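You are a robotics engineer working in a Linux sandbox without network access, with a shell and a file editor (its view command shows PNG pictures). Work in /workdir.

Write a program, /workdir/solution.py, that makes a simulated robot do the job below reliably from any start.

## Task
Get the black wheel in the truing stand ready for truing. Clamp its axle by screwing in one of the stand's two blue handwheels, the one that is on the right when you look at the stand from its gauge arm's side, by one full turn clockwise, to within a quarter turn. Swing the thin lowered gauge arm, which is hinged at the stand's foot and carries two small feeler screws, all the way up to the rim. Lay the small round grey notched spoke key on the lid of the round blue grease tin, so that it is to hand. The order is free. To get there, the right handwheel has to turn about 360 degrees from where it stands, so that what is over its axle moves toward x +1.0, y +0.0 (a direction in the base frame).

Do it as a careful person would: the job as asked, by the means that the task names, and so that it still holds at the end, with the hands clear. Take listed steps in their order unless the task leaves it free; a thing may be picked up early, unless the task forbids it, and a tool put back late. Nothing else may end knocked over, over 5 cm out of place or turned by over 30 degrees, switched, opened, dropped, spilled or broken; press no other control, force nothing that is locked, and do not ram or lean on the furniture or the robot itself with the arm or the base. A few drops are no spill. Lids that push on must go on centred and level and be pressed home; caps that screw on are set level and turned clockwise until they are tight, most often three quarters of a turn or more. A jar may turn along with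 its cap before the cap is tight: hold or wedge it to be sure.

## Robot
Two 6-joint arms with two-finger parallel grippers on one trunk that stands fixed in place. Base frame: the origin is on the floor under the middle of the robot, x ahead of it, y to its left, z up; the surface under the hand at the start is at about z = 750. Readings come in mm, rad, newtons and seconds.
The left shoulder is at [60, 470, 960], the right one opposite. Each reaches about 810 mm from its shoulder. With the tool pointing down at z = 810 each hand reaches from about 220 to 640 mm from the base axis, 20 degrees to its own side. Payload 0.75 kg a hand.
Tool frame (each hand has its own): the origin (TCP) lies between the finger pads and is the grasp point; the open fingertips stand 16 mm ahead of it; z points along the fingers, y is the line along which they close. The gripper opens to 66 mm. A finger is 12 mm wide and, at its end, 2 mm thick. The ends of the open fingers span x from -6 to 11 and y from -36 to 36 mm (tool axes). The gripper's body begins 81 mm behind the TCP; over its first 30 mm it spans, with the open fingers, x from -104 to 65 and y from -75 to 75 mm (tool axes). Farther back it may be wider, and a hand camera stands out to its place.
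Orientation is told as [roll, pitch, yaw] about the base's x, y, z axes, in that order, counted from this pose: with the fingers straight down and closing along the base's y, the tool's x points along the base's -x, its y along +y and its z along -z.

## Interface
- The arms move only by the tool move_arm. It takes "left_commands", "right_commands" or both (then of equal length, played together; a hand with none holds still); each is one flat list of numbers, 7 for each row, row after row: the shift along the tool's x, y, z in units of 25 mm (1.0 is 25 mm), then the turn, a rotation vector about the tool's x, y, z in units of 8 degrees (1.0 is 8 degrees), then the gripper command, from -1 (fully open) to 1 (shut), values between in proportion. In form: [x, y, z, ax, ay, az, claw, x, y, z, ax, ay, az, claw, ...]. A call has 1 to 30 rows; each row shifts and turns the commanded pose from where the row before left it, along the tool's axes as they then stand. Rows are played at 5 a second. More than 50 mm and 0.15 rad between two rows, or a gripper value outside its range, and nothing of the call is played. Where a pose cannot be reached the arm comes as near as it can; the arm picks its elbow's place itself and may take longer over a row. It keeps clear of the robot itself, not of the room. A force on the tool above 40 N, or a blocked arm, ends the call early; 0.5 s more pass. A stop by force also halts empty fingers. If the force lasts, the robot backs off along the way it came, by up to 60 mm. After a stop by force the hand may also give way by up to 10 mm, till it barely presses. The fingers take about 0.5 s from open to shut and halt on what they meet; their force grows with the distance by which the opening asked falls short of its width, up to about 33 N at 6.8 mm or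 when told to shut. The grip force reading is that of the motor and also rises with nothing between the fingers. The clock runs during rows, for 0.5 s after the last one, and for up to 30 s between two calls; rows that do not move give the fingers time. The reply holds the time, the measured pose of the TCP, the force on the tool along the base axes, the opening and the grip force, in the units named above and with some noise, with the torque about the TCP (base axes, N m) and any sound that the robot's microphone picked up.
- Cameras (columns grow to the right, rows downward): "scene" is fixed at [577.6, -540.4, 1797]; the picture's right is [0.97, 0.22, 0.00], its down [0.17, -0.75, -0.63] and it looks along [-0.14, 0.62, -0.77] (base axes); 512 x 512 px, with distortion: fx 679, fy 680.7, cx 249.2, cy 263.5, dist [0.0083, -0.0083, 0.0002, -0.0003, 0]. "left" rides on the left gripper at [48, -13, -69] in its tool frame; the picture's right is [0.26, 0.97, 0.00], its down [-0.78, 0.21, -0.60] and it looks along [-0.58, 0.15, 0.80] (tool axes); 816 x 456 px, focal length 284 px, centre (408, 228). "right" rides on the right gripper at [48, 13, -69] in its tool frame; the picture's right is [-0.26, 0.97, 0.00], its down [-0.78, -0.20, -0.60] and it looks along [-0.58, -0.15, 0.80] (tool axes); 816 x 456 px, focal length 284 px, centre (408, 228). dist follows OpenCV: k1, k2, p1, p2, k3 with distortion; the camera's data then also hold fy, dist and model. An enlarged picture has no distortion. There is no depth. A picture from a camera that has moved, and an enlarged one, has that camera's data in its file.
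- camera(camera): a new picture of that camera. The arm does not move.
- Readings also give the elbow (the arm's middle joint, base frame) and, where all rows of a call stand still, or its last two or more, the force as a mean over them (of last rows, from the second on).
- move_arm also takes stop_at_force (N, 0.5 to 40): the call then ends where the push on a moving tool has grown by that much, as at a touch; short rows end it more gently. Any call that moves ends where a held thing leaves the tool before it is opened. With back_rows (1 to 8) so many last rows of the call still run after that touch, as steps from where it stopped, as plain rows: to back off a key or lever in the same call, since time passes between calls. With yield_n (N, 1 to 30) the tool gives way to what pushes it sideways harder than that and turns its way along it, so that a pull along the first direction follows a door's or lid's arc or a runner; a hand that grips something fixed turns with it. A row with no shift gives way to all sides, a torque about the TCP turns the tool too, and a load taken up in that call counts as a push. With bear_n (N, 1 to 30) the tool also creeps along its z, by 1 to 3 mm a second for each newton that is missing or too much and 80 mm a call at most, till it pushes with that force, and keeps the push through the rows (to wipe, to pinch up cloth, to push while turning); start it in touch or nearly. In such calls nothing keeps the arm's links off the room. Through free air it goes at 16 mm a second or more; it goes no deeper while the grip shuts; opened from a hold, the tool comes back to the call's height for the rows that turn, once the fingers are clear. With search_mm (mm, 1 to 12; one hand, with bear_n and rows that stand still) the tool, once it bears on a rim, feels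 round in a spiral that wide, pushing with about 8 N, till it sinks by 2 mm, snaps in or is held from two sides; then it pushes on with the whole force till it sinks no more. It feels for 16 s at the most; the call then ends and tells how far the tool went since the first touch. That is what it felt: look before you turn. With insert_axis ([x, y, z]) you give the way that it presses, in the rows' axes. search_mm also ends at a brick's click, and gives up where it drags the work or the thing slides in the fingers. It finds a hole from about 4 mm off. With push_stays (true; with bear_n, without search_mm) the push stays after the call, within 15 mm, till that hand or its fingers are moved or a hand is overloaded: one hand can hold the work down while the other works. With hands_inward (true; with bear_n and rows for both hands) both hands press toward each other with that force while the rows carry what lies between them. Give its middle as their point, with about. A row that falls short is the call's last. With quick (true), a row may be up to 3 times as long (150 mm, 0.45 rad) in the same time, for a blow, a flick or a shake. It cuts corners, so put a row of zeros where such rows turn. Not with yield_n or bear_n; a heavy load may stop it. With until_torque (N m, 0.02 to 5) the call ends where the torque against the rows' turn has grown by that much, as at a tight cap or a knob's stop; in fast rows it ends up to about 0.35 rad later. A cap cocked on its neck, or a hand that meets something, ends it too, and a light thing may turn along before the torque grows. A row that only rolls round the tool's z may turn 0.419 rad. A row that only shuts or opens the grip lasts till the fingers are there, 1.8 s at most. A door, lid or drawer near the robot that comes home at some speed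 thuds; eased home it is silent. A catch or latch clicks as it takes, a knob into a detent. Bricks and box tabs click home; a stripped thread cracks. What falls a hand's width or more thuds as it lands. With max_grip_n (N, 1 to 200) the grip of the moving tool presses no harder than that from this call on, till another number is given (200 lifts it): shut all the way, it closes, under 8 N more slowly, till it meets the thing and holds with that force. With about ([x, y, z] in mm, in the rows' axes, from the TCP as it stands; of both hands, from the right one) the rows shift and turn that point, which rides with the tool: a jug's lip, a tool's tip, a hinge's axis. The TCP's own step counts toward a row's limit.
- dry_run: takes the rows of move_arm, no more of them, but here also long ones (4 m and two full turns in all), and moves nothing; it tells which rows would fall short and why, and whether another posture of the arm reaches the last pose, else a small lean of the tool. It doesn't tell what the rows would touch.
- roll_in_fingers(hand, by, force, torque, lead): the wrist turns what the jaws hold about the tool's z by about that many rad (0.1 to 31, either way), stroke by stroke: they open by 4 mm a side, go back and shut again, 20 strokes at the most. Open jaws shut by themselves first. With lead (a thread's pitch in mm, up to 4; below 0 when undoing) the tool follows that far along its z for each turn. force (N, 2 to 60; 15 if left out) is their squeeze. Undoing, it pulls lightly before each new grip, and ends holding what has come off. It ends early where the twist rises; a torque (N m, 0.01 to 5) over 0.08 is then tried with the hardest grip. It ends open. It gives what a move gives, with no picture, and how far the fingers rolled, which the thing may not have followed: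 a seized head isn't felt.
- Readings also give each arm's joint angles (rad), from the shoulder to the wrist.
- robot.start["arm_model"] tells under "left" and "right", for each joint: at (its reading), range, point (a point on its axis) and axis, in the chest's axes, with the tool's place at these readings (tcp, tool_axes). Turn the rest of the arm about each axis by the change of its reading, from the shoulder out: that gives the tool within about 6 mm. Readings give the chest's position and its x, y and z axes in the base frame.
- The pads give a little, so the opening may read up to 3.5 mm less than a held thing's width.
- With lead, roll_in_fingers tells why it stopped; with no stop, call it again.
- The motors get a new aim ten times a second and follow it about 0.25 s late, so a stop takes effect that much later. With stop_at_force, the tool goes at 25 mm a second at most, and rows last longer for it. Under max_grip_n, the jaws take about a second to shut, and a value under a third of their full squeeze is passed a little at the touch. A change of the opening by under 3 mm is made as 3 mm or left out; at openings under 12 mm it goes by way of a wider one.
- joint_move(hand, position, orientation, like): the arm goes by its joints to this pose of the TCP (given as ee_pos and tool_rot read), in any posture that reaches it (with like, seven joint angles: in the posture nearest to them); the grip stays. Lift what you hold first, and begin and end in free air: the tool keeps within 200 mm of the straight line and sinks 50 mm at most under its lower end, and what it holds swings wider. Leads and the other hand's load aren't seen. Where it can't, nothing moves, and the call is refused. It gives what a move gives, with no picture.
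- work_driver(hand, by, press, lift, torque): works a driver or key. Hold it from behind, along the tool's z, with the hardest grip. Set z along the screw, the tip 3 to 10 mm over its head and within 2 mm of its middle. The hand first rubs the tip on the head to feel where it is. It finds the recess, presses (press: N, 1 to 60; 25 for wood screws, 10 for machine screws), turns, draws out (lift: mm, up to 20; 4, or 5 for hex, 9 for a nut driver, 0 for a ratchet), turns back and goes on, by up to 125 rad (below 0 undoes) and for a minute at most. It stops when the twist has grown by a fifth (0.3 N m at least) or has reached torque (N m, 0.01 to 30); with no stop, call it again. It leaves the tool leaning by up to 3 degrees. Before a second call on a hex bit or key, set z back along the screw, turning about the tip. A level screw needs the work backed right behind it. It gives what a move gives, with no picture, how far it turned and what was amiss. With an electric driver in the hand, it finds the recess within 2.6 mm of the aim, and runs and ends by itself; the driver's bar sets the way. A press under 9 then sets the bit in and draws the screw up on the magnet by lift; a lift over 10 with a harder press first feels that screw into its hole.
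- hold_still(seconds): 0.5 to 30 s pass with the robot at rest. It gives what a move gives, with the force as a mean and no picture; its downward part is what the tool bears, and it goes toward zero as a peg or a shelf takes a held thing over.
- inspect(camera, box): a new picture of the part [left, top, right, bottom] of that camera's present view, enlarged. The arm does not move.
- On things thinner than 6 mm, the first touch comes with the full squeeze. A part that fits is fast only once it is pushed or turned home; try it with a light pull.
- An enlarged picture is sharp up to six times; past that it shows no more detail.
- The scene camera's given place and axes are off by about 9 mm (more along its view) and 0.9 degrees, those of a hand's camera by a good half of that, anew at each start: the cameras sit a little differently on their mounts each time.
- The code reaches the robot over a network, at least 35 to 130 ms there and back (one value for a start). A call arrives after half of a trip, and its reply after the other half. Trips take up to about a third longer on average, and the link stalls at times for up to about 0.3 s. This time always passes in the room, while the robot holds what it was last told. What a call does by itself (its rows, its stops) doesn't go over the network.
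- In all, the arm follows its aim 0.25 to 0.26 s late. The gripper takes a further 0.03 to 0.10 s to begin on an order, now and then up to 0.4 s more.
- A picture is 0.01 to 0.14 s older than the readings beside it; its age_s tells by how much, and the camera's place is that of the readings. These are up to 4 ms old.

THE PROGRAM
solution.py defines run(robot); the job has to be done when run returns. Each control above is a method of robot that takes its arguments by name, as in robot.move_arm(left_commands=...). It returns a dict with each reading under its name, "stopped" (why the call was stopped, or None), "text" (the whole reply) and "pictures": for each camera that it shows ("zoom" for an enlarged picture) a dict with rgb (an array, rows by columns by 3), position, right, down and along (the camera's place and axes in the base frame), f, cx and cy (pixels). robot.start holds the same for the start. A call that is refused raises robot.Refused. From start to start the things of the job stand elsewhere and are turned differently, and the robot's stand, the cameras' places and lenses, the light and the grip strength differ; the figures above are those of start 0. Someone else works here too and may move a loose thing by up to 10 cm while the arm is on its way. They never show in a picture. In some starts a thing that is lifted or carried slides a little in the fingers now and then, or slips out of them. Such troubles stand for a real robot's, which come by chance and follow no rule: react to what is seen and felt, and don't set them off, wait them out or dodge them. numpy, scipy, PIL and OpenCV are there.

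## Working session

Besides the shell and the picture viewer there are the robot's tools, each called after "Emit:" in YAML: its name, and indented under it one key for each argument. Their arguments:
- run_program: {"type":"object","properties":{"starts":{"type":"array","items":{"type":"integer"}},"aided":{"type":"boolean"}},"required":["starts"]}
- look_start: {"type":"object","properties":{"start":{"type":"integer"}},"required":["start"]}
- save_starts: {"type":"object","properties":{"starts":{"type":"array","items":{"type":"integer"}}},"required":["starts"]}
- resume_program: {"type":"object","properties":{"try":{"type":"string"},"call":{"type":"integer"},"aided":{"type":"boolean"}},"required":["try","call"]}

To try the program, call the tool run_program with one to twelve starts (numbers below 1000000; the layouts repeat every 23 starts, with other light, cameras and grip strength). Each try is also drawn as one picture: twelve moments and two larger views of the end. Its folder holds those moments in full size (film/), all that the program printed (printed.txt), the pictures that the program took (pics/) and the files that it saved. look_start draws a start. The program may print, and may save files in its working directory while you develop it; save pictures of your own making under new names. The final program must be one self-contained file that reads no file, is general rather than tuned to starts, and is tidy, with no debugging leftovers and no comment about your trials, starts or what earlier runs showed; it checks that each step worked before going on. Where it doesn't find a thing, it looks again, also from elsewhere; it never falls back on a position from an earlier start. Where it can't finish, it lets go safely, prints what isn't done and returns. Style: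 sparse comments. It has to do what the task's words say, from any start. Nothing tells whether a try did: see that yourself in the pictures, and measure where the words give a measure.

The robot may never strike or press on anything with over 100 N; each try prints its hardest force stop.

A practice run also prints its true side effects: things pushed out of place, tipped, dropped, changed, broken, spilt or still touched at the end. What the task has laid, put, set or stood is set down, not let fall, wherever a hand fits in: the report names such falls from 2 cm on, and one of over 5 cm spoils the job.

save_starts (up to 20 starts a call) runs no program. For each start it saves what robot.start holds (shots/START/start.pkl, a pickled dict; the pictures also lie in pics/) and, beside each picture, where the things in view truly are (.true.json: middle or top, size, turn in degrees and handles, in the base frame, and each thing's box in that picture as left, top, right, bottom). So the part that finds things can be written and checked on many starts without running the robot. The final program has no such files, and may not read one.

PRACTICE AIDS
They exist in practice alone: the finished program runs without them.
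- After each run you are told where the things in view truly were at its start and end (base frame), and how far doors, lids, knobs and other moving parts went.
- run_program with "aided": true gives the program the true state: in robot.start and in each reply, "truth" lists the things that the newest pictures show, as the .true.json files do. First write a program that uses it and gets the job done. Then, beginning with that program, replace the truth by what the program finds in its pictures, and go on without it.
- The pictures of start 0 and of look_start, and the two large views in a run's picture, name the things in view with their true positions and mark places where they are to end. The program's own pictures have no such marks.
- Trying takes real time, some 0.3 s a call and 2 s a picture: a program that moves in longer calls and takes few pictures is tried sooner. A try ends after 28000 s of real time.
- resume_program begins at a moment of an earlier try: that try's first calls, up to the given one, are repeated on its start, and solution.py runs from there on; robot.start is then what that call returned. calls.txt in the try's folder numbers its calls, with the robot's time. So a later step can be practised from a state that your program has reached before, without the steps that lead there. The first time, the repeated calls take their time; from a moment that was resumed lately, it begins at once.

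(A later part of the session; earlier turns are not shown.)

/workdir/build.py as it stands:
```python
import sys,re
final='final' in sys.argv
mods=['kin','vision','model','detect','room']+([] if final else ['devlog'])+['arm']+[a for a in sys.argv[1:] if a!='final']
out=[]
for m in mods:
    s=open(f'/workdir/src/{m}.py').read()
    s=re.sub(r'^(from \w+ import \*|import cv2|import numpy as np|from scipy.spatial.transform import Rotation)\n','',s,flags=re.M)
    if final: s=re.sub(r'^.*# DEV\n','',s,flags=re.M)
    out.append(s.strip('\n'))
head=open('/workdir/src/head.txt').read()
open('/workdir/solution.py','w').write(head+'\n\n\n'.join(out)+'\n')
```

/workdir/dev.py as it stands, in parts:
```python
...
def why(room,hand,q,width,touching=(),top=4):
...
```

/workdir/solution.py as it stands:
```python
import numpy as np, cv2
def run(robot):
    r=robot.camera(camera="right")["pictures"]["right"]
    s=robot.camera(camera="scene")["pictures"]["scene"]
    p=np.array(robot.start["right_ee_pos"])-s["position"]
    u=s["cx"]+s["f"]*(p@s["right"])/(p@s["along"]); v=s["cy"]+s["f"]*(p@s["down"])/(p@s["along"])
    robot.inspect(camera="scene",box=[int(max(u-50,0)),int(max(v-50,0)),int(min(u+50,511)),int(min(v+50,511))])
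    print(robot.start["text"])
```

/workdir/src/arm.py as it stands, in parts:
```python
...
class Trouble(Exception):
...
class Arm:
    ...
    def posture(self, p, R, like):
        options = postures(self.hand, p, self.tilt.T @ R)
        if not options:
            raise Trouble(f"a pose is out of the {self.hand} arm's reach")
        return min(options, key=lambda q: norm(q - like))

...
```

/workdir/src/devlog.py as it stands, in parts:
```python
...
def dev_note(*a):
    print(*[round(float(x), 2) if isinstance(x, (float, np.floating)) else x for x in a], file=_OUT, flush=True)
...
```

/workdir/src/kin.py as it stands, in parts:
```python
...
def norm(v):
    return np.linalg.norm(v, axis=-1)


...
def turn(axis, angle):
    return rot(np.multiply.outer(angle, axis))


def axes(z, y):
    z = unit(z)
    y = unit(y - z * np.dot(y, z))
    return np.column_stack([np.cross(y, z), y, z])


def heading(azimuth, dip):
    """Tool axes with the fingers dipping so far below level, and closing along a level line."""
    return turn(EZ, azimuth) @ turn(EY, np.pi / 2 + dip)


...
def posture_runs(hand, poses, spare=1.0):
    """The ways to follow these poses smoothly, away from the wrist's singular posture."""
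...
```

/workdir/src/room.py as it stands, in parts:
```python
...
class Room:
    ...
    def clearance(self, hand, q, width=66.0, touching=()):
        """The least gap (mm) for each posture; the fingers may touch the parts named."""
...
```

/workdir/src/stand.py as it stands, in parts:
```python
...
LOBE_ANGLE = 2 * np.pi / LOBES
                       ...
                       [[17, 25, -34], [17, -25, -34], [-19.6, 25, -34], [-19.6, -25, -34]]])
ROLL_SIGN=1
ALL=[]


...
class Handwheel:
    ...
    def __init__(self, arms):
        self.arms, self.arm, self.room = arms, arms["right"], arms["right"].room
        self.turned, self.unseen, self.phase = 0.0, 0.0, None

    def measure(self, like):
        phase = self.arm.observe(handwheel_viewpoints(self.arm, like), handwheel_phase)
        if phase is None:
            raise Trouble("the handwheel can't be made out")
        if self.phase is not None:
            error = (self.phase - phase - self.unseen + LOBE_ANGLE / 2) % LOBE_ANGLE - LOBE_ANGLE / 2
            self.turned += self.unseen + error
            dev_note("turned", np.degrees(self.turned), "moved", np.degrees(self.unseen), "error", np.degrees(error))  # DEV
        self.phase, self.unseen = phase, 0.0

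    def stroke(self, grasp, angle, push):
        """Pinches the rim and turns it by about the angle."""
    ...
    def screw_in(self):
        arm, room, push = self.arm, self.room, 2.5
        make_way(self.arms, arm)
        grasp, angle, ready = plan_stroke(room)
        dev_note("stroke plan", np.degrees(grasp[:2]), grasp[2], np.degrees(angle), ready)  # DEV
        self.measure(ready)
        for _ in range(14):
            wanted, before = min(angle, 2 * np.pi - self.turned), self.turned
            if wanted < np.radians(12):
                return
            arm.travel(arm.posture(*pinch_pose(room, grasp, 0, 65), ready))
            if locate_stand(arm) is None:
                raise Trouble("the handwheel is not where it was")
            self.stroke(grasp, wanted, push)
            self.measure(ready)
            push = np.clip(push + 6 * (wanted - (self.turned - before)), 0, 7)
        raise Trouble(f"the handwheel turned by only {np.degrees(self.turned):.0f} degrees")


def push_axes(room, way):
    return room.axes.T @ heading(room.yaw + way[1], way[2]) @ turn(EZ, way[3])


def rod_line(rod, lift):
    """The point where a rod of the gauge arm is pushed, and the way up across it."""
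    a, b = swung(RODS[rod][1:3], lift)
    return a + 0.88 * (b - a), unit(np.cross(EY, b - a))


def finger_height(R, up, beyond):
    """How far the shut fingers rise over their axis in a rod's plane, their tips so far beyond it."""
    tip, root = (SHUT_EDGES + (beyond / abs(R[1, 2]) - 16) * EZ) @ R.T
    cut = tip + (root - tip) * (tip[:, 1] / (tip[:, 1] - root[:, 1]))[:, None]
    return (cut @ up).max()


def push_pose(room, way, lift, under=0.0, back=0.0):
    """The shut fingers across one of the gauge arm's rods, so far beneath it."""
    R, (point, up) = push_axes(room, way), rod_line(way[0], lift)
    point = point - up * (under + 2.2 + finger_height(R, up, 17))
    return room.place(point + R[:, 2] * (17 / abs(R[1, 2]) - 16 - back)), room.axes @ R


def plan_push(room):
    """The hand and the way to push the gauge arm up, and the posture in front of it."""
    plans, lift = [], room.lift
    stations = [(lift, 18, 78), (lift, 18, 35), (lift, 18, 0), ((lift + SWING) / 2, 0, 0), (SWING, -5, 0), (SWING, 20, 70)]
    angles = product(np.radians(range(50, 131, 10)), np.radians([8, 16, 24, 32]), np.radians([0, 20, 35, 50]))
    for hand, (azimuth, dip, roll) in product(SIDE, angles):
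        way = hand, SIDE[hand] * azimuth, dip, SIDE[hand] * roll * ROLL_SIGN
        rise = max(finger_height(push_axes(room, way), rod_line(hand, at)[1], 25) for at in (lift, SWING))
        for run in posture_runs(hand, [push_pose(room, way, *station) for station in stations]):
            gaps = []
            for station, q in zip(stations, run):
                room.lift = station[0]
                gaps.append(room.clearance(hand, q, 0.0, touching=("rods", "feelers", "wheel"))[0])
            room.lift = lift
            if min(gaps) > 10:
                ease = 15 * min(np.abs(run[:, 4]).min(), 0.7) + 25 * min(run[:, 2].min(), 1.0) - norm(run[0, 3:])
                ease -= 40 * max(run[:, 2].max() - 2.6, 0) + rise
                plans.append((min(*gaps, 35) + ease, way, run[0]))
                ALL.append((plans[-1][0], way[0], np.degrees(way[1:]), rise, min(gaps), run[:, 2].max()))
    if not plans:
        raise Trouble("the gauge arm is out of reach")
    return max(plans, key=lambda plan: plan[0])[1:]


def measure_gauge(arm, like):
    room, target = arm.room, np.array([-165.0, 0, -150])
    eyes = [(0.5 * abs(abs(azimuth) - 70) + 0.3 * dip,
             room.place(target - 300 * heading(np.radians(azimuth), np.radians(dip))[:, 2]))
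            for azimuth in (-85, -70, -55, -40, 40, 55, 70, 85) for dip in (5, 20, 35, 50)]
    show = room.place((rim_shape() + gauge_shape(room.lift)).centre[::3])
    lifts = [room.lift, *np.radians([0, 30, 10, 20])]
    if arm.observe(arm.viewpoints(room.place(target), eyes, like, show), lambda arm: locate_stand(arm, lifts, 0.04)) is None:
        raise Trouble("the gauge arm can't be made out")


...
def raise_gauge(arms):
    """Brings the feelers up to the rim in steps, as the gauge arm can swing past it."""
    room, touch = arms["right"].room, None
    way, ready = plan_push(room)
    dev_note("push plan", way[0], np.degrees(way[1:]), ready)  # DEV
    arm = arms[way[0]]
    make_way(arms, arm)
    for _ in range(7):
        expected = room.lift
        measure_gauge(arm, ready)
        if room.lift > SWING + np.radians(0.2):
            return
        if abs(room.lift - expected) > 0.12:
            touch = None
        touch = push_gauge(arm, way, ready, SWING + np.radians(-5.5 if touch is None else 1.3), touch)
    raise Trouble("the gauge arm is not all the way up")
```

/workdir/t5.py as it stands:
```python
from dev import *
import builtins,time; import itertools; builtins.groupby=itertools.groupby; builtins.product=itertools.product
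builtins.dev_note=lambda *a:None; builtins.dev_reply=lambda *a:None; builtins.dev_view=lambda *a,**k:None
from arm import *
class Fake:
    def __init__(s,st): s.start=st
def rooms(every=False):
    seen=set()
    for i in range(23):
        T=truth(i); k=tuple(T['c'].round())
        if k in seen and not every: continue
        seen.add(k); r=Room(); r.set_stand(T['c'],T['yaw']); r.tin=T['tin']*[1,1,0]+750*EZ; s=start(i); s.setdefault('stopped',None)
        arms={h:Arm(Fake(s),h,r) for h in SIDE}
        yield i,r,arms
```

```bash
cd /workdir && python3 - <<'EOF'
s=open('src/stand.py').read()
s=s.replace("ROLL_SIGN=1\nALL=[]\n","")
i=s.index('def push_axes'); j=s.index('def rod_line')
s=s[:i]+'''def push_axes(room, way, lift):
    """The hand's axes in the stand's; a way gives the hand, and its azimuth, dip and roll at either end of the swing."""
    hand, low, high = way
    azimuth, dip, roll = low + (high - low) * lift / SWING
    return room.axes.T @ heading(room.yaw + SIDE[hand] * azimuth, dip) @ turn(EZ, SIDE[hand] * roll)


'''+s[j:]
s=s.replace("R, (point, up) = push_axes(room, way), rod_line","R, (point, up) = push_axes(room, way, lift), rod_line")
i=s.index('def plan_push'); j=s.index('def measure_gauge')
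s=s[:i]+'''def rate_push(room, way, stations):
    """The worth, the way and the first posture for each clear run through these stations."""
    hand, lift, rated = way[0], room.lift, []
    rise = np.mean([finger_height(push_axes(room, way, at), rod_line(hand, at)[1], 25) for at, _, _ in stations])
    for run in posture_runs(hand, [push_pose(room, way, *station) for station in stations], 0.8):
        gaps = []
        for (room.lift, _, _), q in zip(stations, run):
            gaps.append(room.clearance(hand, q, 0.0, touching=("rods", "feelers", "wheel"))[0])
        room.lift = lift
        if min(gaps) > 10:
            ease = 15 * min(np.abs(run[:, 4]).min(), 0.7) + 25 * min(run[:, 2].min(), 1.0) - norm(run[0, 3:])
            ease -= 30 * max(run[:, 2].max() - 2.6, 0) + 6 * norm(way[2] - way[1])
            rated.append((min(*gaps, 32) + ease - rise, way, run[0]))
    return rated


def plan_push(room):
    """The way to push the gauge arm up, and the posture in front of it."""
    ends = [(0, 18, 75), (0, 18, 35), (0, 18, 0)], [(SWING, -5, 0), (SWING, 20, 35), (SWING, 20, 70)]
    grid = np.radians(list(product(range(60, 121, 10), (8, 16, 24, 32), (15, 30, 45))))
    plans = []
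    for hand in SIDE:
        rated = [sorted((plan for a in grid for plan in rate_push(room, (hand, a, a), end)), key=lambda plan: -plan[0])
                 for end in ends]
        for low, high in product(rated[0][:8], rated[1][:8]):
            plans += rate_push(room, (hand, low[1][1], high[1][2]), ends[0] + [(SWING / 2, 0, 0)] + ends[1])
    if not plans:
        raise Trouble("the gauge arm is out of reach")
    return max(plans, key=lambda plan: plan[0])[1:]


'''+s[j:]
s=s.replace('np.degrees(way[1:]), ready)  # DEV','np.degrees(way[1]), np.degrees(way[2]), ready)  # DEV')
open('src/stand.py','w').write(s)
EOF
cat > t6.py <<'EOF'
from t5 import *
from stand import *
rng=np.random.default_rng(0)
for i,r,A in rooms():
  m=r.middle.copy()
  for k in range(3 if i in (5,15,18) else 1):
    r.middle=m+(rng.normal(size=3)*[10,10,5] if k else 0); r.lift=0
    t=time.time()
    try: way,q=plan_push(r)
    except Trouble as e: print(i,e); continue
    h=way[0]
    g=[why(r,h,q,66,top=1)[0]]
    for st in [(0,18,0),(SWING/2,0,0),(SWING,-5,0),(SWING,20,70)]:
        r.lift=st[0]; g.append(why(r,h,A[h].posture(*push_pose(r,way,*st),q),0,('rods','wheel'),1)[0][:2])
    print(i,h,np.degrees(way[1]),np.degrees(way[2]),q,g,round(time.time()-t,1))
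EOF
python3 t6.py
```

```text
0 left [100.  24.  30.] [90. 16. 45.] [ 0.4   0.65  1.72 -1.73 -1.13  1.38] [(32, 'tin', 13), (32, 'feelers'), (21, 'feelers'), (19, 'feelers'), (64, 'feelers')] 2.3
1 left [100.  16.  15.] [80.  8. 45.] [ 0.29  0.6   2.   -1.62 -1.27  0.82] [(39, 'clutter', 21), (35, 'tin'), (25, 'feelers'), (24, 'feelers'), (73, 'feelers')] 2.1
3 left [110.  24.  30.] [90. 16. 45.] [ 0.56  0.89  1.22  1.3   1.19 -1.49] [(32, 'clutter', 21), (35, 'feelers'), (21, 'feelers'), (19, 'feelers'), (64, 'feelers')] 2.1
5 right [110.  32.  30.] [100.  16.  45.] [-0.32 -0.01  2.88 -1.63 -1.    0.85] [(21, 'trunk', 13), (15, 'feelers'), (15, 'feelers'), (16, 'feelers'), (42, 'mounts')] 0.7
5 right [110.  32.  15.] [100.  16.  45.] [-0.32  0.01  2.88 -1.61 -1.    0.56] [(21, 'trunk', 13), (26, 'feelers'), (17, 'feelers'), (16, 'feelers'), (44, 'mounts')] 0.8
5 right [110.  32.  30.] [100.  16.  45.] [-0.35 -0.02  2.87 -1.67 -1.02  0.87] [(23, 'trunk', 13), (15, 'feelers'), (15, 'feelers'), (16, 'feelers'), (45, 'mounts')] 0.8
6 left [90. 16. 15.] [80.  8. 45.] [ 0.51  0.68  1.82 -1.33 -1.05  0.92] [(37, 'tin', 13), (37, 'feelers'), (24, 'feelers'), (24, 'feelers'), (73, 'feelers')] 2.2
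7 right [70. 16. 15.] [80.  8. 45.] [ 0.76  0.62  1.98 -0.62 -0.83  0.57] [(44, 'feelers', 23), (27, 'feelers'), (19, 'feelers'), (19, 'feelers'), (42, 'clutter right')] 2.2
9 left [80. 16. 15.] [80.  8. 45.] [ 0.66  0.54  2.15 -0.9  -0.98  0.63] [(33, 'tin', 13), (35, 'feelers'), (23, 'feelers'), (24, 'feelers'), (73, 'feelers')] 2.1
10 right [70. 16. 15.] [80.  8. 45.] [ 0.46  0.6   2.05 -0.94 -0.96  0.67] [(44, 'feelers', 23), (27, 'feelers'), (19, 'feelers'), (19, 'feelers'), (42, 'clutter right')] 1.5
15 right [110.  32.  15.] [100.  16.  45.] [-0.43  0.11  2.73 -1.75 -1.04  0.62] [(33, 'rods', 27), (26, 'feelers'), (17, 'feelers'), (16, 'feelers'), (51, 'handwheel')] 0.9
15 right [110.  32.  15.] [100.  16.  45.] [-0.36  0.14  2.7  -1.68 -1.02  0.62] [(33, 'rods', 27), (26, 'feelers'), (17, 'feelers'), (16, 'feelers'), (51, 'handwheel')] 0.8
15 right [110.  32.  15.] [100.  16.  45.] [-0.5   0.09  2.76 -1.8  -1.06  0.6 ] [(33, 'rods', 27), (26, 'feelers'), (17, 'feelers'), (16, 'feelers'), (51, 'handwheel')] 0.8
18 right [110.  32.  15.] [100.  16.  45.] [-0.04  0.08  2.79 -1.36 -0.93  0.58] [(33, 'rods', 27), (26, 'feelers'), (17, 'feelers'), (16, 'feelers'), (51, 'handwheel')] 0.8
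18 right [110.  32.  15.] [100.  16.  45.] [-0.06  0.08  2.86 -1.32 -0.95  0.48] [(25, 'trunk', 13), (26, 'feelers'), (17, 'feelers'), (16, 'feelers'), (37, 'mounts')] 0.5
18 right [110.  32.  15.] [100.  16.  45.] [-0.08  0.08  2.81 -1.38 -0.94  0.56] [(33, 'rods', 27), (26, 'feelers'), (17, 'feelers'), (16, 'feelers'), (51, 'handwheel')] 0.6
```

```bash
cd /workdir && python3 - <<'EOF'
def sub(f,a,b):
    s=open(f).read(); assert s.count(a)==1,(f,a,s.count(a)); open(f,'w').write(s.replace(a,b))
f='src/stand.py'
sub(f,'''        self.turned, self.unseen, self.phase = 0.0, 0.0, None
''','''        self.turned, self.stroked, self.unseen, self.phase = 0.0, 0.0, 0.0, None

    @property
    def gain(self):
        """How far the handwheel has been turning for each radian of the strokes."""
        return np.clip((self.turned + 0.5) / (self.stroked + 0.5), 0.7, 1.3)
''')
sub(f,'''            error = (self.phase - phase - self.unseen + LOBE_ANGLE / 2) % LOBE_ANGLE - LOBE_ANGLE / 2
            self.turned += self.unseen + error
            dev_note("turned", np.degrees(self.turned), "moved", np.degrees(self.unseen), "error", np.degrees(error))  # DEV
''','''            expected = self.gain * self.unseen
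            error = (self.phase - phase - expected + LOBE_ANGLE / 2) % LOBE_ANGLE - LOBE_ANGLE / 2
            self.turned += expected + error
            self.stroked += self.unseen
            dev_note("turned", np.degrees(self.turned), "true", _T.get("right handwheel", -360) + 360, "moved", np.degrees(self.unseen), "error", np.degrees(error))  # DEV
''')
sub(f,'''            wanted, before = min(angle, 2 * np.pi - self.turned), self.turned
            if wanted < np.radians(12):
                return
''','''            left = 2 * np.pi - self.turned
            if left < np.radians(15):
                return
            # The lobes look alike, so the strokes stay short till the gain is known.
            wanted = min(angle, left / self.gain, 0.4 + 0.9 * max(self.turned, 0))
''')
sub(f,'''            self.stroke(grasp, wanted, push)
            self.measure(ready)
            push = np.clip(push + 6 * (wanted - (self.turned - before)), 0, 7)
''','''            self.stroke(grasp, wanted, push)
            push = np.clip(push + 6 * (wanted - self.unseen), 0, 6)
            self.measure(ready)
''')
EOF
cat > sum.sh <<'EOF'
#!/bin/bash
# one-paragraph summary of each run dir
for d in "$@"; do echo "== $d $(grep -c . $d/calls.txt) calls; $(tail -1 $d/printed.txt | cut -c1-60)"
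python3 - $d <<'PY'
import sys,re
L=open(sys.argv[1]+'/dev.txt').read().split('\n')
print(' hw err',[round(float(l.split()[-1])) for l in L if l.startswith('turned')],'end',[l.split()[1:4:2] for l in L if l.startswith('turned')][-1:], [l[12:32] for l in L if l.startswith('stroke plan')])
print(' fits',' '.join(re.search(r'\] (\d\.\d+) ',l.split('] [',1)[1]).group(1)[1:] for l in L if l.startswith('stand fit')))
g=[];on=False
for l in L:
    if l.startswith('push plan'): on=True; g.append(l.split()[2])
    if on and l.startswith('TRUE gauge'): g.append(l.split()[-1])
    if on and l.startswith('stand fit'): g.append('('+l.split('gauge ')[1].split()[0]+')')
print(' gauge',*g)
print(' key',' '.join(l.split()[0][0]+re.search(r'->.*?\] (-?\d\.\d+)',l).group(1) if l.startswith(('  key','  tin')) else l[11:30] for l in L if l.startswith(('  key','  tin','carry plan'))))
for l in L:
    if l.startswith('TROUBLE') or 'stopped' in l or 'reach' in l or 'refused' in l or 'sound' in l or 'heard' in l: print('  !',l[:200])
PY
done
EOF
chmod +x sum.sh; python3 build.py stand key main; ./sum.sh runs/020_start0
```

```text
== runs/020_start0 161 calls; Done: the axle is clamped, the gauge arm is up and the spoke
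 hw err [-2, -2, -1, -3, 3, 0] end [['360.03', '52.01']] ['[-30.   0.] 1 62.0 [']
 fits .66 .8 .65 .75 .67 .76 .69 .78 .68 .78 .68 .78 .67 .76 .73 .71 .7 .74
 gauge left (31.78) (31.76) 4.1 2.1 1.7 (1.68) 1.2 -1.1 -1.2 (-1.24) right (-1.24)
 key t0.99 t0.66 k0.0 k0.67 left [180. 114.] [  k0.63 k0.08 t0.48 k0.69 left [270.  80.] [  k0.63 k0.65 t0.95 t0.99 k0.77
  ! TROUBLE the spoke key is not where it was
```

Emit:
run_program:
  starts: [28,15,18,1,6,7]
  aided: true

```text
start 28: the program ran to its end; ended at 288 s after 141 calls; force stops 0; side effects: none; picture: runs/023_start28/film.png
truly, at the start (base frame, mm): right handwheel middle [370.0, -558.0, 1092.0], turned to -360.0 degrees (shut 2160.0, open -3240.0); gauge arm middle [380.0, -343.0, 856.0], turned to 30.2 degrees (shut 0.0, open 32.0); round spoke key middle [374.0, -243.0, 753.0], turned 165.0 degrees; blue grease tin middle [511.0, -11.0, 786.0], turned -87.0 degrees; spare bronze wheel middle [55.0, -867.0, 825.0], turned -123.0 degrees; hub flanges middle [55.0, -867.0, 825.0], turned to -0.2 degrees (shut 0.0, open 4.0); wheel hub middle [55.0, -867.0, 825.0], turned to -0.2 degrees (shut 0.0, open 4.0); spare bronze wheel axle middle [55.0, -867.0, 825.0], turned to 0.1 degrees (shut 0.0, open 360.0); black bicycle wheel middle [469.0, -459.0, 1098.0], turned 44.0 degrees; wheel hub middle [469.0, -459.0, 1098.0], turned to 0.4 degrees (shut 0.0, open 4.0); black bicycle wheel axle middle [469.0, -459.0, 1098.0], turned to 0.8 degrees (shut 0.0, open 360.0); hub flanges middle [469.0, -459.0, 1098.0], turned to -0.3 degrees (shut 0.0, open 4.0)
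truly, at the end (base frame, mm): right handwheel middle [374.0, -560.0, 1092.0], turned to 2.0 degrees (shut 2160.0, open -3240.0); gauge arm middle [397.0, -367.0, 918.0], turned to -0.5 degrees (shut 0.0, open 32.0); round spoke key middle [509.0, -12.0, 825.0], turned -74.0 degrees; blue grease tin middle [511.0, -11.0, 786.0], turned -87.0 degrees; spare bronze wheel middle [55.0, -867.0, 825.0], turned -123.0 degrees; hub flanges middle [55.0, -867.0, 825.0], turned to -0.2 degrees (shut 0.0, open 4.0); wheel hub middle [55.0, -867.0, 825.0], turned to -0.2 degrees (shut 0.0, open 4.0); spare bronze wheel axle middle [55.0, -867.0, 825.0], turned to 0.1 degrees (shut 0.0, open 360.0)
truly, parts that move: right handwheel turns from 2160 (shut) to -3240 (open) degrees: -360 at the start, -360.3 to 2 on the way, 2 at the end; gauge arm turns from 0 (shut) to 32 (open) degrees: 30.2 at the start, -0.5 to 31.5 on the way, -0.5 at the end; hub flanges turns from 0 (shut) to 4 (open) degrees: -0.2 at the start, -0.2 to -0.2 on the way, -0.2 at the end; wheel hub turns from 0 (shut) to 4 (open) degrees: -0.2 at the start, -0.2 to -0.2 on the way, -0.2 at the end; spare bronze wheel axle turns from 0 (shut) to 360 (open) degrees: 0.1 at the start, 0.1 to 0.1 on the way, 0.1 at the end; wheel hub turns from 0 (shut) to 4 (open) degrees: 0.4 at the start, 0.4 to 0.4 on the way, 0.4 at the end; black bicycle wheel axle turns from 0 (shut) to 360 (open) degrees: 0.8 at the start, -0.2 to 1.5 on the way, -0.2 at the end; hub flanges turns from 0 (shut) to 4 (open) degrees: -0.3 at the start, -0.3 to -0.3 on the way, -0.3 at the end
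Done: the axle is clamped, the gauge arm is up and the spoke key lies on the tin.

start 15: the program ran to its end; ended at 331 s after 158 calls; force stops 1, the hardest at 40 N; side effects: none; picture: runs/023_start15/film.png
truly, at the start (base frame, mm): right handwheel middle [406.0, -593.0, 1092.0], turned to -360.0 degrees (shut 2160.0, open -3240.0); gauge arm middle [416.0, -379.0, 856.0], turned to 30.2 degrees (shut 0.0, open 32.0); round spoke key middle [372.0, -310.0, 753.0], turned 157.0 degrees; blue grease tin middle [554.0, -107.0, 786.0], turned -121.0 degrees; spoke nipple middle [379.0, -376.0, 1186.0], turned to -270.0 degrees (shut 720.0, open -900.0); spoke nipple middle [372.0, -362.0, 1146.0], turned to -20.0 degrees (shut 720.0, open -900.0); spoke nipple middle [397.0, -392.0, 1222.0], turned to -60.0 degrees (shut 720.0, open -900.0); spoke nipple middle [366.0, -359.0, 1103.0], turned to -75.0 degrees (shut 720.0, open -900.0); black bicycle wheel middle [504.0, -494.0, 1098.0], turned 44.0 degrees; wheel hub middle [504.0, -494.0, 1098.0], turned to 0.4 degrees (shut 0.0, open 4.0); black bicycle wheel axle middle [504.0, -494.0, 1098.0], turned to 0.8 degrees (shut 0.0, open 360.0); hub flanges middle [504.0, -494.0, 1098.0], turned to -0.3 degrees (shut 0.0, open 4.0); right feeler screw middle [293.0, -337.0, 910.0], turned to -0.0 degrees (shut 2160.0, open -1440.0); right axle cup middle [448.0, -551.0, 1095.0], slid to -2.0 (shut 12.0, open -18.0); left feeler screw middle [359.0, -270.0, 914.0], turned to 0.0 degrees (shut 2160.0, open -1440.0); left axle cup middle [560.0, -439.0, 1102.0], slid to 0.0 (shut 3.0, open -30.0)
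truly, at the end (base frame, mm): right handwheel middle [403.0, -587.0, 1092.0], turned to -0.8 degrees (shut 2160.0, open -3240.0); gauge arm middle [432.0, -396.0, 918.0], turned to -0.8 degrees (shut 0.0, open 32.0); round spoke key middle [554.0, -113.0, 825.0], turned -112.0 degrees; blue grease tin middle [554.0, -107.0, 786.0], turned -121.0 degrees; spoke nipple middle [384.0, -377.0, 1201.0], turned to -270.0 degrees (shut 720.0, open -900.0); spoke nipple middle [375.0, -360.0, 1162.0], turned to -20.0 degrees (shut 720.0, open -900.0); spoke nipple middle [404.0, -396.0, 1235.0], turned to -60.0 degrees (shut 720.0, open -900.0); spoke nipple middle [367.0, -354.0, 1119.0], turned to -75.0 degrees (shut 720.0, open -900.0); spoke nipple middle [371.0, -351.0, 1076.0], turned to -220.0 degrees (shut 720.0, open -900.0); right feeler screw middle [340.0, -386.0, 1024.0], turned to -0.0 degrees (shut 2160.0, open -1440.0); left feeler screw middle [408.0, -321.0, 1029.0], turned to 0.0 degrees (shut 2160.0, open -1440.0); black bicycle wheel middle [502.0, -492.0, 1098.0], turned 108.0 degrees; wheel hub middle [502.0, -492.0, 1098.0], turned to 0.4 degrees (shut 0.0, open 4.0); black bicycle wheel axle middle [502.0, -492.0, 1098.0], turned to 5.6 degrees (shut 0.0, open 360.0); hub flanges middle [502.0, -492.0, 1098.0], turned to -0.3 degrees (shut 0.0, open 4.0); right axle cup middle [445.0, -546.0, 1095.0], slid to -0.0 (shut 12.0, open -18.0)
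truly, parts that move: right handwheel turns from 2160 (shut) to -3240 (open) degrees: -360 at the start, -360.9 to -0.8 on the way, -0.8 at the end; gauge arm turns from 0 (shut) to 32 (open) degrees: 30.2 at the start, -0.8 to 32 on the way, -0.8 at the end; spoke nipple turns from 720 (shut) to -900 (open) degrees: -270 at the start, -270 to -270 on the way, -270 at the end; spoke nipple turns from 720 (shut) to -900 (open) degrees: -20 at the start, -20 to -20 on the way, -20 at the end; spoke nipple turns from 720 (shut) to -900 (open) degrees: -60 at the start, -60 to -60 on the way, -60 at the end; spoke nipple turns from 720 (shut) to -900 (open) degrees: -75 at the start, -75 to -75 on the way, -75 at the end; wheel hub turns from 0 (shut) to 4 (open) degrees: 0.4 at the start, 0.4 to 0.4 on the way, 0.4 at the end; black bicycle wheel axle turns from 0 (shut) to 360 (open) degrees: 0.8 at the start, 0.7 to 5.6 on the way, 5.6 at the end
Done: the axle is clamped, the gauge arm is up and the spoke key lies on the tin.

start 18: the program ran to its end; ended at 330 s after 169 calls; force stops 0; side effects: none; picture: runs/023_start18/film.png
truly, at the start (base frame, mm): right handwheel middle [406.0, -523.0, 1092.0], turned to -360.0 degrees (shut 2160.0, open -3240.0); gauge arm middle [416.0, -308.0, 856.0], turned to 30.2 degrees (shut 0.0, open 32.0); round spoke key middle [319.0, -176.0, 753.0], turned 15.0 degrees; blue grease tin middle [532.0, -28.0, 786.0], turned 76.0 degrees; thick cardboard core middle [275.0, -572.0, 787.0], turned -135.0 degrees; spoke nipple middle [115.0, -640.0, 809.0], turned to 0.0 degrees (shut 720.0, open -900.0); spoke nipple middle [157.0, -651.0, 805.0], turned to 0.0 degrees (shut 720.0, open -900.0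); right feeler screw middle [293.0, -266.0, 910.0], turned to -0.0 degrees (shut 2160.0, open -1440.0); spoke nipple middle [196.0, -670.0, 809.0], turned to 0.0 degrees (shut 720.0, open -900.0); spoke nipple middle [229.0, -697.0, 807.0], turned to 0.0 degrees (shut 720.0, open -900.0); black seat pin middle [318.0, -655.0, 760.0], turned 91.0 degrees; spoke nipple middle [448.0, -355.0, 926.0], turned to -55.0 degrees (shut 720.0, open -900.0); spoke nipple middle [256.0, -731.0, 813.0], turned to 0.0 degrees (shut 720.0, open -900.0); spoke nipple middle [475.0, -385.0, 911.0], turned to -30.0 degrees (shut 720.0, open -900.0); wrapped pink chain guard middle [333.0, -708.0, 813.0], turned -170.0 degrees; right axle cup middle [448.0, -480.0, 1095.0], slid to -2.0 (shut 12.0, open -18.0)
truly, at the end (base frame, mm): right handwheel middle [406.0, -519.0, 1092.0], turned to -0.4 degrees (shut 2160.0, open -3240.0); gauge arm middle [433.0, -328.0, 920.0], turned to -1.7 degrees (shut 0.0, open 32.0); round spoke key middle [533.0, -28.0, 825.0], turned 136.0 degrees; blue grease tin middle [532.0, -28.0, 786.0], turned 76.0 degrees; thick cardboard core middle [275.0, -572.0, 787.0], turned -135.0 degrees; spoke nipple middle [115.0, -640.0, 809.0], turned to 0.0 degrees (shut 720.0, open -900.0); spoke nipple middle [157.0, -651.0, 805.0], turned to 0.0 degrees (shut 720.0, open -900.0); spoke nipple middle [196.0, -670.0, 809.0], turned to 0.0 degrees (shut 720.0, open -900.0); right feeler screw middle [342.0, -321.0, 1027.0], turned to -0.0 degrees (shut 2160.0, open -1440.0); spoke nipple middle [229.0, -697.0, 807.0], turned to 0.0 degrees (shut 720.0, open -900.0); black seat pin middle [318.0, -655.0, 760.0], turned 91.0 degrees; spoke nipple middle [446.0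, -351.0, 927.0], turned to -55.0 degrees (shut 720.0, open -900.0); spoke nipple middle [256.0, -731.0, 813.0], turned to 0.0 degrees (shut 720.0, open -900.0); spoke nipple middle [473.0, -382.0, 911.0], turned to -30.0 degrees (shut 720.0, open -900.0); wrapped pink chain guard middle [333.0, -708.0, 813.0], turned -170.0 degrees; right axle cup middle [448.0, -477.0, 1095.0], slid to -0.0 (shut 12.0, open -18.0)
truly, parts that move: right handwheel turns from 2160 (shut) to -3240 (open) degrees: -360 at the start, -360.2 to -0.4 on the way, -0.4 at the end; gauge arm turns from 0 (shut) to 32 (open) degrees: 30.2 at the start, -1.7 to 31.8 on the way, -1.7 at the end; spoke nipple turns from 720 (shut) to -900 (open) degrees: 0 at the start, 0 to 0 on the way, 0 at the end; spoke nipple turns from 720 (shut) to -900 (open) degrees: 0 at the start, 0 to 0 on the way, 0 at the end; right feeler screw turns from 2160 (shut) to -1440 (open) degrees: -0 at the start, -0 to -0 on the way, -0 at the end; spoke nipple turns from 720 (shut) to -900 (open) degrees: 0 at the start, 0 to 0 on the way, 0 at the end; spoke nipple turns from 720 (shut) to -900 (open) degrees: 0 at the start, 0 to 0 on the way, 0 at the end; spoke nipple turns from 720 (shut) to -900 (open) degrees: -55 at the start, -55 to -55 on the way, -55 at the end
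Done: the axle is clamped, the gauge arm is up and the spoke key lies on the tin.

start 1: the program ran to its end; ended at 317 s after 154 calls; force stops 0; side effects: none; picture: runs/023_start1/film.png
truly, at the start (base frame, mm): right handwheel middle [606.0, -83.0, 1092.0], turned to -360.0 degrees (shut 2160.0, open -3240.0); gauge arm middle [462.0, 76.0, 856.0], turned to 30.2 degrees (shut 0.0, open 32.0); round spoke key middle [403.0, 58.0, 753.0], turned 59.0 degrees; blue grease tin middle [265.0, 271.0, 786.0], turned -32.0 degrees; left handwheel middle [606.0, 210.0, 1106.0], turned to 0.0 degrees (shut 540.0, open -5400.0); left feeler screw middle [345.0, 113.0, 914.0], turned to 0.0 degrees (shut 2160.0, open -1440.0)
truly, at the end (base frame, mm): right handwheel middle [616.0, -80.0, 1092.0], turned to -0.5 degrees (shut 2160.0, open -3240.0); gauge arm middle [493.0, 70.0, 919.0], turned to -1.0 degrees (shut 0.0, open 32.0); round spoke key middle [266.0, 273.0, 825.0], turned 148.0 degrees; blue grease tin middle [265.0, 271.0, 786.0], turned -32.0 degrees; left handwheel middle [607.0, 211.0, 1106.0], turned to -0.0 degrees (shut 540.0, open -5400.0); left feeler screw middle [422.0, 103.0, 1029.0], turned to 0.0 degrees (shut 2160.0, open -1440.0)
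truly, parts that move: right handwheel turns from 2160 (shut) to -3240 (open) degrees: -360 at the start, -360.4 to -0.5 on the way, -0.5 at the end; gauge arm turns from 0 (shut) to 32 (open) degrees: 30.2 at the start, -1 to 31.7 on the way, -1 at the end; left handwheel turns from 540 (shut) to -5400 (open) degrees: 0 at the start, 0 to 0 on the way, -0 at the end; left feeler screw turns from 2160 (shut) to -1440 (open) degrees: 0 at the start, 0 to 0 on the way, 0 at the end; hub flanges turns from 0 (shut) to 4 (open) degrees: -0.2 at the start, -0.3 to -0.2 on the way, -0.3 at the end; spare bronze wheel axle turns from 0 (shut) to 360 (open) degrees: 0.1 at the start, 0.1 to 0.1 on the way, 0.1 at the end; wheel hub turns from 0 (shut) to 4 (open) degrees: -0.2 at the start, -0.2 to 0.4 on the way, 0.4 at the end; right axle cup slides from 12 (shut) to -18 (open) mm: -2 at the start, -2 to -0 on the way, -0 at the end
Done: the axle is clamped, the gauge arm is up and the spoke key lies on the tin.

start 6: the program ran to its end; ended at 288 s after 154 calls; force stops 0; side effects: none; picture: runs/023_start6/film.png
truly, at the start (base frame, mm): right handwheel middle [656.0, -183.0, 1092.0], turned to -360.0 degrees (shut 2160.0, open -3240.0); gauge arm middle [512.0, -24.0, 856.0], turned to 30.2 degrees (shut 0.0, open 32.0); round spoke key middle [346.0, 89.0, 753.0], turned 126.0 degrees; blue grease tin middle [329.0, 261.0, 786.0], turned 48.0 degrees
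truly, at the end (base frame, mm): right handwheel middle [656.0, -183.0, 1092.0], turned to -0.2 degrees (shut 2160.0, open -3240.0); gauge arm middle [539.0, -29.0, 919.0], turned to -1.1 degrees (shut 0.0, open 32.0); round spoke key middle [335.0, 269.0, 825.0], turned 141.0 degrees; blue grease tin middle [329.0, 261.0, 786.0], turned 48.0 degrees; right feeler screw middle [469.0, -88.0, 1025.0], turned to -0.0 degrees (shut 2160.0, open -1440.0)
truly, parts that move: right handwheel turns from 2160 (shut) to -3240 (open) degrees: -360 at the start, -360 to -0.2 on the way, -0.2 at the end; gauge arm turns from 0 (shut) to 32 (open) degrees: 30.2 at the start, -1.1 to 31.7 on the way, -1.1 at the end; right axle cup slides from 12 (shut) to -18 (open) mm: -2 at the start, -2 to -0 on the way, -0 at the end; hub flanges turns from 0 (shut) to 4 (open) degrees: -0.2 at the start, -0.2 to -0.2 on the way, -0.2 at the end; wheel hub turns from 0 (shut) to 4 (open) degrees: -0.2 at the start, -0.2 to -0.2 on the way, -0.2 at the end; spare bronze wheel axle turns from 0 (shut) to 360 (open) degrees: 0.1 at the start, 0 to 0.1 on the way, 0 at the end; wheel hub turns from 0 (shut) to 4 (open) degrees: 0.4 at the start, 0.4 to 0.4 on the way, 0.4 at the end; hub flanges turns from 0 (shut) to 4 (open) degrees: -0.3 at the start, -0.3 to -0.3 on the way, -0.3 at the end
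Done: the axle is clamped, the gauge arm is up and the spoke key lies on the tin.

start 7: the program ran to its end; ended at 325 s after 171 calls; force stops 0; side effects: none; picture: runs/023_start7/film.png
truly, at the start (base frame, mm): right handwheel middle [656.0, -83.0, 1092.0], turned to -360.0 degrees (shut 2160.0, open -3240.0); gauge arm middle [512.0, 76.0, 856.0], turned to 30.2 degrees (shut 0.0, open 32.0); round spoke key middle [302.0, 87.0, 753.0], turned 87.0 degrees; blue grease tin middle [406.0, 292.0, 786.0], turned 127.0 degrees; left feeler screw middle [395.0, 113.0, 914.0], turned to 0.0 degrees (shut 2160.0, open -1440.0); left handwheel middle [656.0, 210.0, 1106.0], turned to 0.0 degrees (shut 540.0, open -5400.0)
truly, at the end (base frame, mm): right handwheel middle [677.0, -77.0, 1092.0], turned to 4.9 degrees (shut 2160.0, open -3240.0); gauge arm middle [550.0, 68.0, 920.0], turned to -1.4 degrees (shut 0.0, open 32.0); round spoke key middle [407.0, 294.0, 825.0], turned 107.0 degrees; blue grease tin middle [406.0, 292.0, 786.0], turned 127.0 degrees; left feeler screw middle [478.0, 98.0, 1031.0], turned to 0.0 degrees (shut 2160.0, open -1440.0); left handwheel middle [658.0, 213.0, 1106.0], turned to -0.0 degrees (shut 540.0, open -5400.0)
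truly, parts that move: right handwheel turns from 2160 (shut) to -3240 (open) degrees: -360 at the start, -360 to 4.9 on the way, 4.9 at the end; gauge arm turns from 0 (shut) to 32 (open) degrees: 30.2 at the start, -1.4 to 31.9 on the way, -1.4 at the end; left feeler screw turns from 2160 (shut) to -1440 (open) degrees: 0 at the start, 0 to 0 on the way, 0 at the end; left handwheel turns from 540 (shut) to -5400 (open) degrees: 0 at the start, 0 to 0 on the way, -0 at the end; right axle cup slides from 12 (shut) to -18 (open) mm: -2 at the start, -2 to 0 on the way, 0 at the end; hub flanges turns from 0 (shut) to 4 (open) degrees: -0.2 at the start, -0.2 to -0.2 on the way, -0.2 at the end; spare bronze wheel axle turns from 0 (shut) to 360 (open) degrees: 0.1 at the start, 0.1 to 0.1 on the way, 0.1 at the end; wheel hub turns from 0 (shut) to 4 (open) degrees: -0.2 at the start, -0.2 to 0.4 on the way, -0.2 at the end
Done: the axle is clamped, the gauge arm is up and the spoke key lies on the tin.
```

```bash
cd /workdir && ./sum.sh runs/023*
```

```text
== runs/023_start1 154 calls; Done: the axle is clamped, the gauge arm is up and the spoke
 hw err [-2, 7, 4, 1, 0, 0, 3] end [['358.28', '359.5']] ['[-30.   0.] 1 62.0 [']
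 fits .67 .81 .74 .8 .72 .79 .75 .82 .71 .79 .73 .83 .7 .81 .72 .71 .77 .76 .73 .73
 gauge left (31.56) (31.64) 7.7 5.6 5.5 (5.42) 0.7 -1.0 (-1.09) right (-1.08)
 key t0.97 t0.39 k0.63 left [180. 114.] [  k0.62 k0.57 t0.86 t0.99 k0.9
== runs/023_start15 158 calls; Done: the axle is clamped, the gauge arm is up and the spoke
 hw err [4, -2, -12, -9, -10, -6, -6, 5] end [['357.61', '359.2']] ['[25.  0.] 1 62.0 [ 0']
 fits .54 .76 .6 .77 .6 .8 .58 .77 .58 .79 .57 .78 .57 .75 .55 .76 .57 .69 .64 .72 .73 .62
 gauge right (31.98) (32.2) 6.6 5.1 (4.8) 0.5 -0.7 -0.8 (-0.88) right (-0.99)
 key t0.99 t0.01 k0.63 right [ 90. 124.] [ k0.64 k0.6 t0.98 t0.99 k0.9
  !     r 114.7 [ 407.8 -594.5 1130.8] lag [ 0. 20.  6.  0.  0.  0.] F [ 0. -2. -0.] w 10.4 stopped in row 11 (right hand): the force on the tool passed its limit at 40 N (the readings are from after the 
== runs/023_start18 169 calls; Done: the axle is clamped, the gauge arm is up and the spoke
 hw err [-6, -5, 1, -5, 4, 1, -1, -2] end [['358.6', '359.6']] ['[20.  0.] -1 62.0 [ ']
 fits .59 .66 .65 .68 .66 .69 .67 .69 .64 .68 .65 .68 .66 .69 .67 .69 .63 .71 .69 .74 .66 .75
 gauge right (31.78) (31.44) 8.3 7.7 7.6 (7.49) -0.0 -1.5 -1.7 (-1.8) right (-1.88)
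 key t0.99 t0.3 k0.7 right [ 75. 114.] [ k0.64 k0.56 t0.87 t0.99 k0.89
== runs/023_start28 141 calls; Done: the axle is clamped, the gauge arm is up and the spoke
 hw err [7, -5, 13, 1, 3, 0] end [['362.8', '362.0']] ['[30.  0.] 1 62.0 [ 0']
 fits .71 .78 .57 .73 .65 .75 .61 .8 .63 .78 .62 .75 .59 .76 .86 .75 .59 .56
 gauge right (31.34) (31.85) 6.7 5.7 5.6 (5.32) 0.4 -0.5 (-0.55) right (-0.63)
 key t0.98 t0.35 k0.69 right [ 75. 114.] [ k0.68 k0.63 t0.95 t0.99 k0.88
== runs/023_start6 154 calls; Done: the axle is clamped, the gauge arm is up and the spoke
 hw err [2, 11, 0, 7, -4, 2, -2] end [['360.45', '359.8']] ['[-30.   0.] 1 62.0 [']
 fits .69 .77 .75 .79 .73 .77 .76 .78 .7 .81 .75 .79 .74 .83 .71 .67 .7 .7 .67 .65
 gauge left (30.63) (31.5) 7.9 5.2 5.1 (5.02) 0.9 -0.9 -1.1 (-1.23) left (-1.29)
 key t0.98 t0.68 k0.06 k0.62 left [300.  90.] [  k0.65 k0.59 t0.84 t0.99 k0.88
== runs/023_start7 171 calls; Done: the axle is clamped, the gauge arm is up and the spoke
 hw err [5, -6, 6, -3, -1, -14, 1] end [['366.33', '364.9']] ['[-40.   6.] 1 62.0 [']
 fits .64 .6 .64 .66 .63 .62 .65 .67 .65 .64 .65 .66 .64 .64 .64 .69 .7 .69 .68 .66
 gauge right (31.9) (32.2) 7.2 4.6 4.3 (4.22) 1.2 -0.8 -1.2 -1.4 (-1.44) right (-1.48)
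 key t0.99 t0.97 k0.06 k0.71 left [300.  90.] [  k0.69 k0.7 left [315.  90.] [  k0.67 left [345.  90.] [  k0.64 k0.61 t0.97 t0.99 k0.89
```

```bash
cd /workdir && grep "middle\|^turned\|  key\|carry\|TRUE round" runs/023_start7/dev.txt | cut -c1-120 | awk 'NR%1==0' | grep -v "^  middle.*XX" | head -60; awk '/^turned 6[0-9]|^turned 7[0-9]/,/^turned 1[0-9][0-9]/' runs/023_start7/dev.txt | grep -v "^view\|^route\|arrived\|phase\|stand fit" | cut -c1-130
```

```text
TRUE round spoke key [302.0, 87.0, 753.0]
  middle [ 665.1   43.3 1096.2] tilt [ 0.  -0.1  1.5]
  middle [ 670.2   38.3 1092.6] tilt [ 0.  -0.7  2.5]
  middle [ 666.6   42.1 1096.2] tilt [ 0.1 -0.3  1.5]
turned 24.31 true 23.3 moved 19.25 error 5.06
  middle [ 665.9   38.  1091.3] tilt [-0.3 -0.8  2.7]
  middle [ 666.7   42.4 1097. ] tilt [-0.4  0.1  1. ]
turned 52.63 true 52.8 moved 31.42 error -6.42
  middle [ 670.6   38.1 1095.5] tilt [ 0.2 -0.2  2.3]
  middle [ 670.5   41.6 1095.8] tilt [ 0.1 -0.   0.7]
turned 117.68 true 116.8 moved 57.79 error 5.82
  middle [ 670.9   39.  1087.9] tilt [-0.3 -0.6  2.3]
  middle [ 673.1   41.4 1093.6] tilt [-0.2  0.2 -0.2]
turned 192.67 true 191.1 moved 73.12 error -3.05
  middle [ 674.8   38.9 1089. ] tilt [-0.4 -0.3  1.9]
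  middle [ 677.5   42.1 1094.6] tilt [-0.2  0.3 -0.7]
turned 258.18 true 256.8 moved 63.57 error -1.42
  middle [ 677.1   39.2 1085.8] tilt [-0.6 -0.4  1.4]
  middle [ 684.4   42.4 1095.3] tilt [-0.1  0.3 -1.6]
turned 302.61 true 301.4 moved 56.17 error -14.41
  middle [ 682.3   38.1 1089.8] tilt [-0.5  0.   0.1]
  middle [ 686.8   41.1 1094.1] tilt [-0.1  0.2 -2.2]
turned 366.33 true 364.9 moved 62.38 error 1.09
  middle [ 685.8   37.  1100.2] tilt [-0.8 -0.  -1.6]
  middle [ 686.9   35.3 1102.4] tilt [-0.4  0.  -0.7]
  middle [ 686.1   33.3 1101.8] tilt [-0.2  0.2 -1.4]
  middle [ 686.4   32.5 1100.6] tilt [-0.3  0.2 -1.4]
  key [420.1 284.3 821.7] -> [421.2 266.6 832.7] 0.06 [6.]
  key [314.   77.5 750. ] -> [303.1  86.8 751.6] 0.71 [ 3. 71. 10. 12.  9. 40.]
carry plan left [300.  90.] [ 1.   0.5  1.6  0.   1.  -0. ]
  key [303.1  86.8 751.6] -> [303.   89.4 752.2] 0.69 [69. 69.  6.  4.]
TRUE round spoke key [298.0, 163.0, 754.0]
  key [303.   89.4 752.2] -> [304.  156.4 750.4] 0.7 [ 2. 70.  3. 10.  5.]
TRUE round spoke key [297.0, 185.0, 753.0]
carry plan left [315.  90.] [ 0.9  0.4  1.9 -0.   0.9  0.1]
  key [304.  156.4 750.4] -> [299.  188.9 751.3] 0.67 [ 8. 67.  5. 25.  4.]
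carry plan left [345.  90.] [ 0.9  0.3  2.  -0.   0.9  0.6]
  key [299.  188.9 751.3] -> [296.5 188.1 752. ] 0.64 [64. 64.  5.  5.  4.]
  key [296.5 188.1 752. ] -> [296.4 187.4 750.6] 0.61 [61. 60.  5.  7.  3.  4.]
TRUE round spoke key [296.0, 183.0, 754.0]
TRUE round spoke key [297.0, 184.0, 780.0]
TRUE round spoke key [296.0, 186.0, 868.0]
TRUE round spoke key [419.0, 283.0, 893.0]
TRUE round spoke key [407.0, 293.0, 840.0]
TRUE round spoke key [408.0, 293.0, 825.0]
TRUE round spoke key [407.0, 294.0, 826.0]
TRUE round spoke key [407.0, 294.0, 825.0]
  key [405.1 292.7 824.1] -> [406.7 293.9 823.2] 0.89 [89. 89. 17.]
  middle [ 686.3   35.1 1100.8] tilt [-0.7  0.2 -1.9]
```

```bash
cd /workdir && grep -B14 -A12 "stopped" runs/023_start15/dev.txt | grep -v "^view\|^route\|arrived\|phase" | cut -c1-260; grep "^turned\|TRUE right" runs/023_start15/dev.txt | tr '\n' ';' | sed 's/TRUE right handwheel//g' | cut -c1-1200
```

```text
turned 179.18 true 180.1 moved 68.17 error -8.74
    r 106.8 [ 347.  -530.  1152.6] lag [-7. -6. 16. -0. -6. -9.] F [-6. -6. -9.] w 65.5  
mount [-0.1  4.9  0.5] 0.8
stand fit [-6.2  0.4  3.5] [-1.8  1.6  0.7] 0.79 0.25 1 gauge 30.2 0.0 0.0
  middle [ 507.1 -495.  1117. ] tilt [ 1.8 -1.6 -0.7]
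    r 109.2 [ 366.7 -554.9 1136.2] lag [-3. -5.  0.  9.  2. -8.] F [-1.  3.  6.] w 41.6  
      off [-1.4 -1.2 -1.7] [ 0.3  0.1 -0.2]
    r 110.2 [ 383.1 -571.1 1125.3] lag [-3. -4.  8.  6. -3. -3.] F [-3.  2.  5.] w 41.6  
      off [-1.1 -1.5 -2.1] [ 0.1 -0.1 -0.1]
    r 111.4 [ 386.  -569.4 1124.6] lag [ -2.   1.   7.   2. -14.   0.] F [2. 0. 2.] w 10.6  
TRUE right handwheel -180.8
    r 114.7 [ 407.8 -594.5 1130.8] lag [ 0. 20.  6.  0.  0.  0.] F [ 0. -2. -0.] w 10.4 stopped in row 11 (right hand): the force on the tool passed its limit at 40 N (the readings are from after the stop); the commanded pose is now the measured one 
TRUE right handwheel -123.9
TRUE gauge arm 31.9
      off [  0.2  -1.5 -12.9] [ 0.6  2.  -0.3]
    r 115.5 [ 407.5 -594.8 1130.5] lag [ 0. 20.  7. -3.  0. -0.] F [-2. -1. -2.] w 10.4  
TRUE right handwheel -123.6
TRUE gauge arm 32.0
    r 116.7 [ 408.3 -594.1 1130.1] lag [ 1. 20.  9.  1. -4. -0.] F [ 6. -1.  5.] w 41.4  
    r 117.8 [ 407.  -593.3 1178. ] lag [ 3.  3. 24.  4. -9.  7.] F [-16.   6. -15.] w 41.4  
      off [ 0.6  1.1 -2.1] [ 0.2  0.1 -0.1]
    r 119.3 [ 401.  -596.5 1187.5] lag [-7. 35. -4.  9.  7. -8.] F [17. -7. 15.] w 41.4  
    r 124.3 [ 293.8 -584.9 1099.4] lag [ 4. 18. -3.  3. 15. 16.] F [10. -0.  7.] w 65.5  
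 -360.0; -360.9; -339.6; -339.3;turned 20.28 true 20.7 moved 15.96 error 4.32; -340.5; -302.3; -301.9; -301.8;turned 56.86 true 58.2 moved 35.4 error -2.24; -302.1; -241.0; -239.7; -239.1;turned 120.36 true 120.9 moved 70.35 error -11.69; -240.2; -181.0; -180.3; -179.9;turned 179.18 true 180.1 moved 68.17 error -8.74; -180.8; -123.9; -123.6;turned 235.79 true 236.4 moved 70.23 error -10.18; -123.8; -71.5; -70.7; -70.6;turned 288.78 true 289.4 moved 64.29 error -5.89; -71.3; -19.0; -18.7; -18.6;turned 340.54 true 341.4 moved 64.06 error -5.83; -18.8; -0.9; -0.8;turned 357.61 true 359.2 moved 13.52 error 5.1;
```

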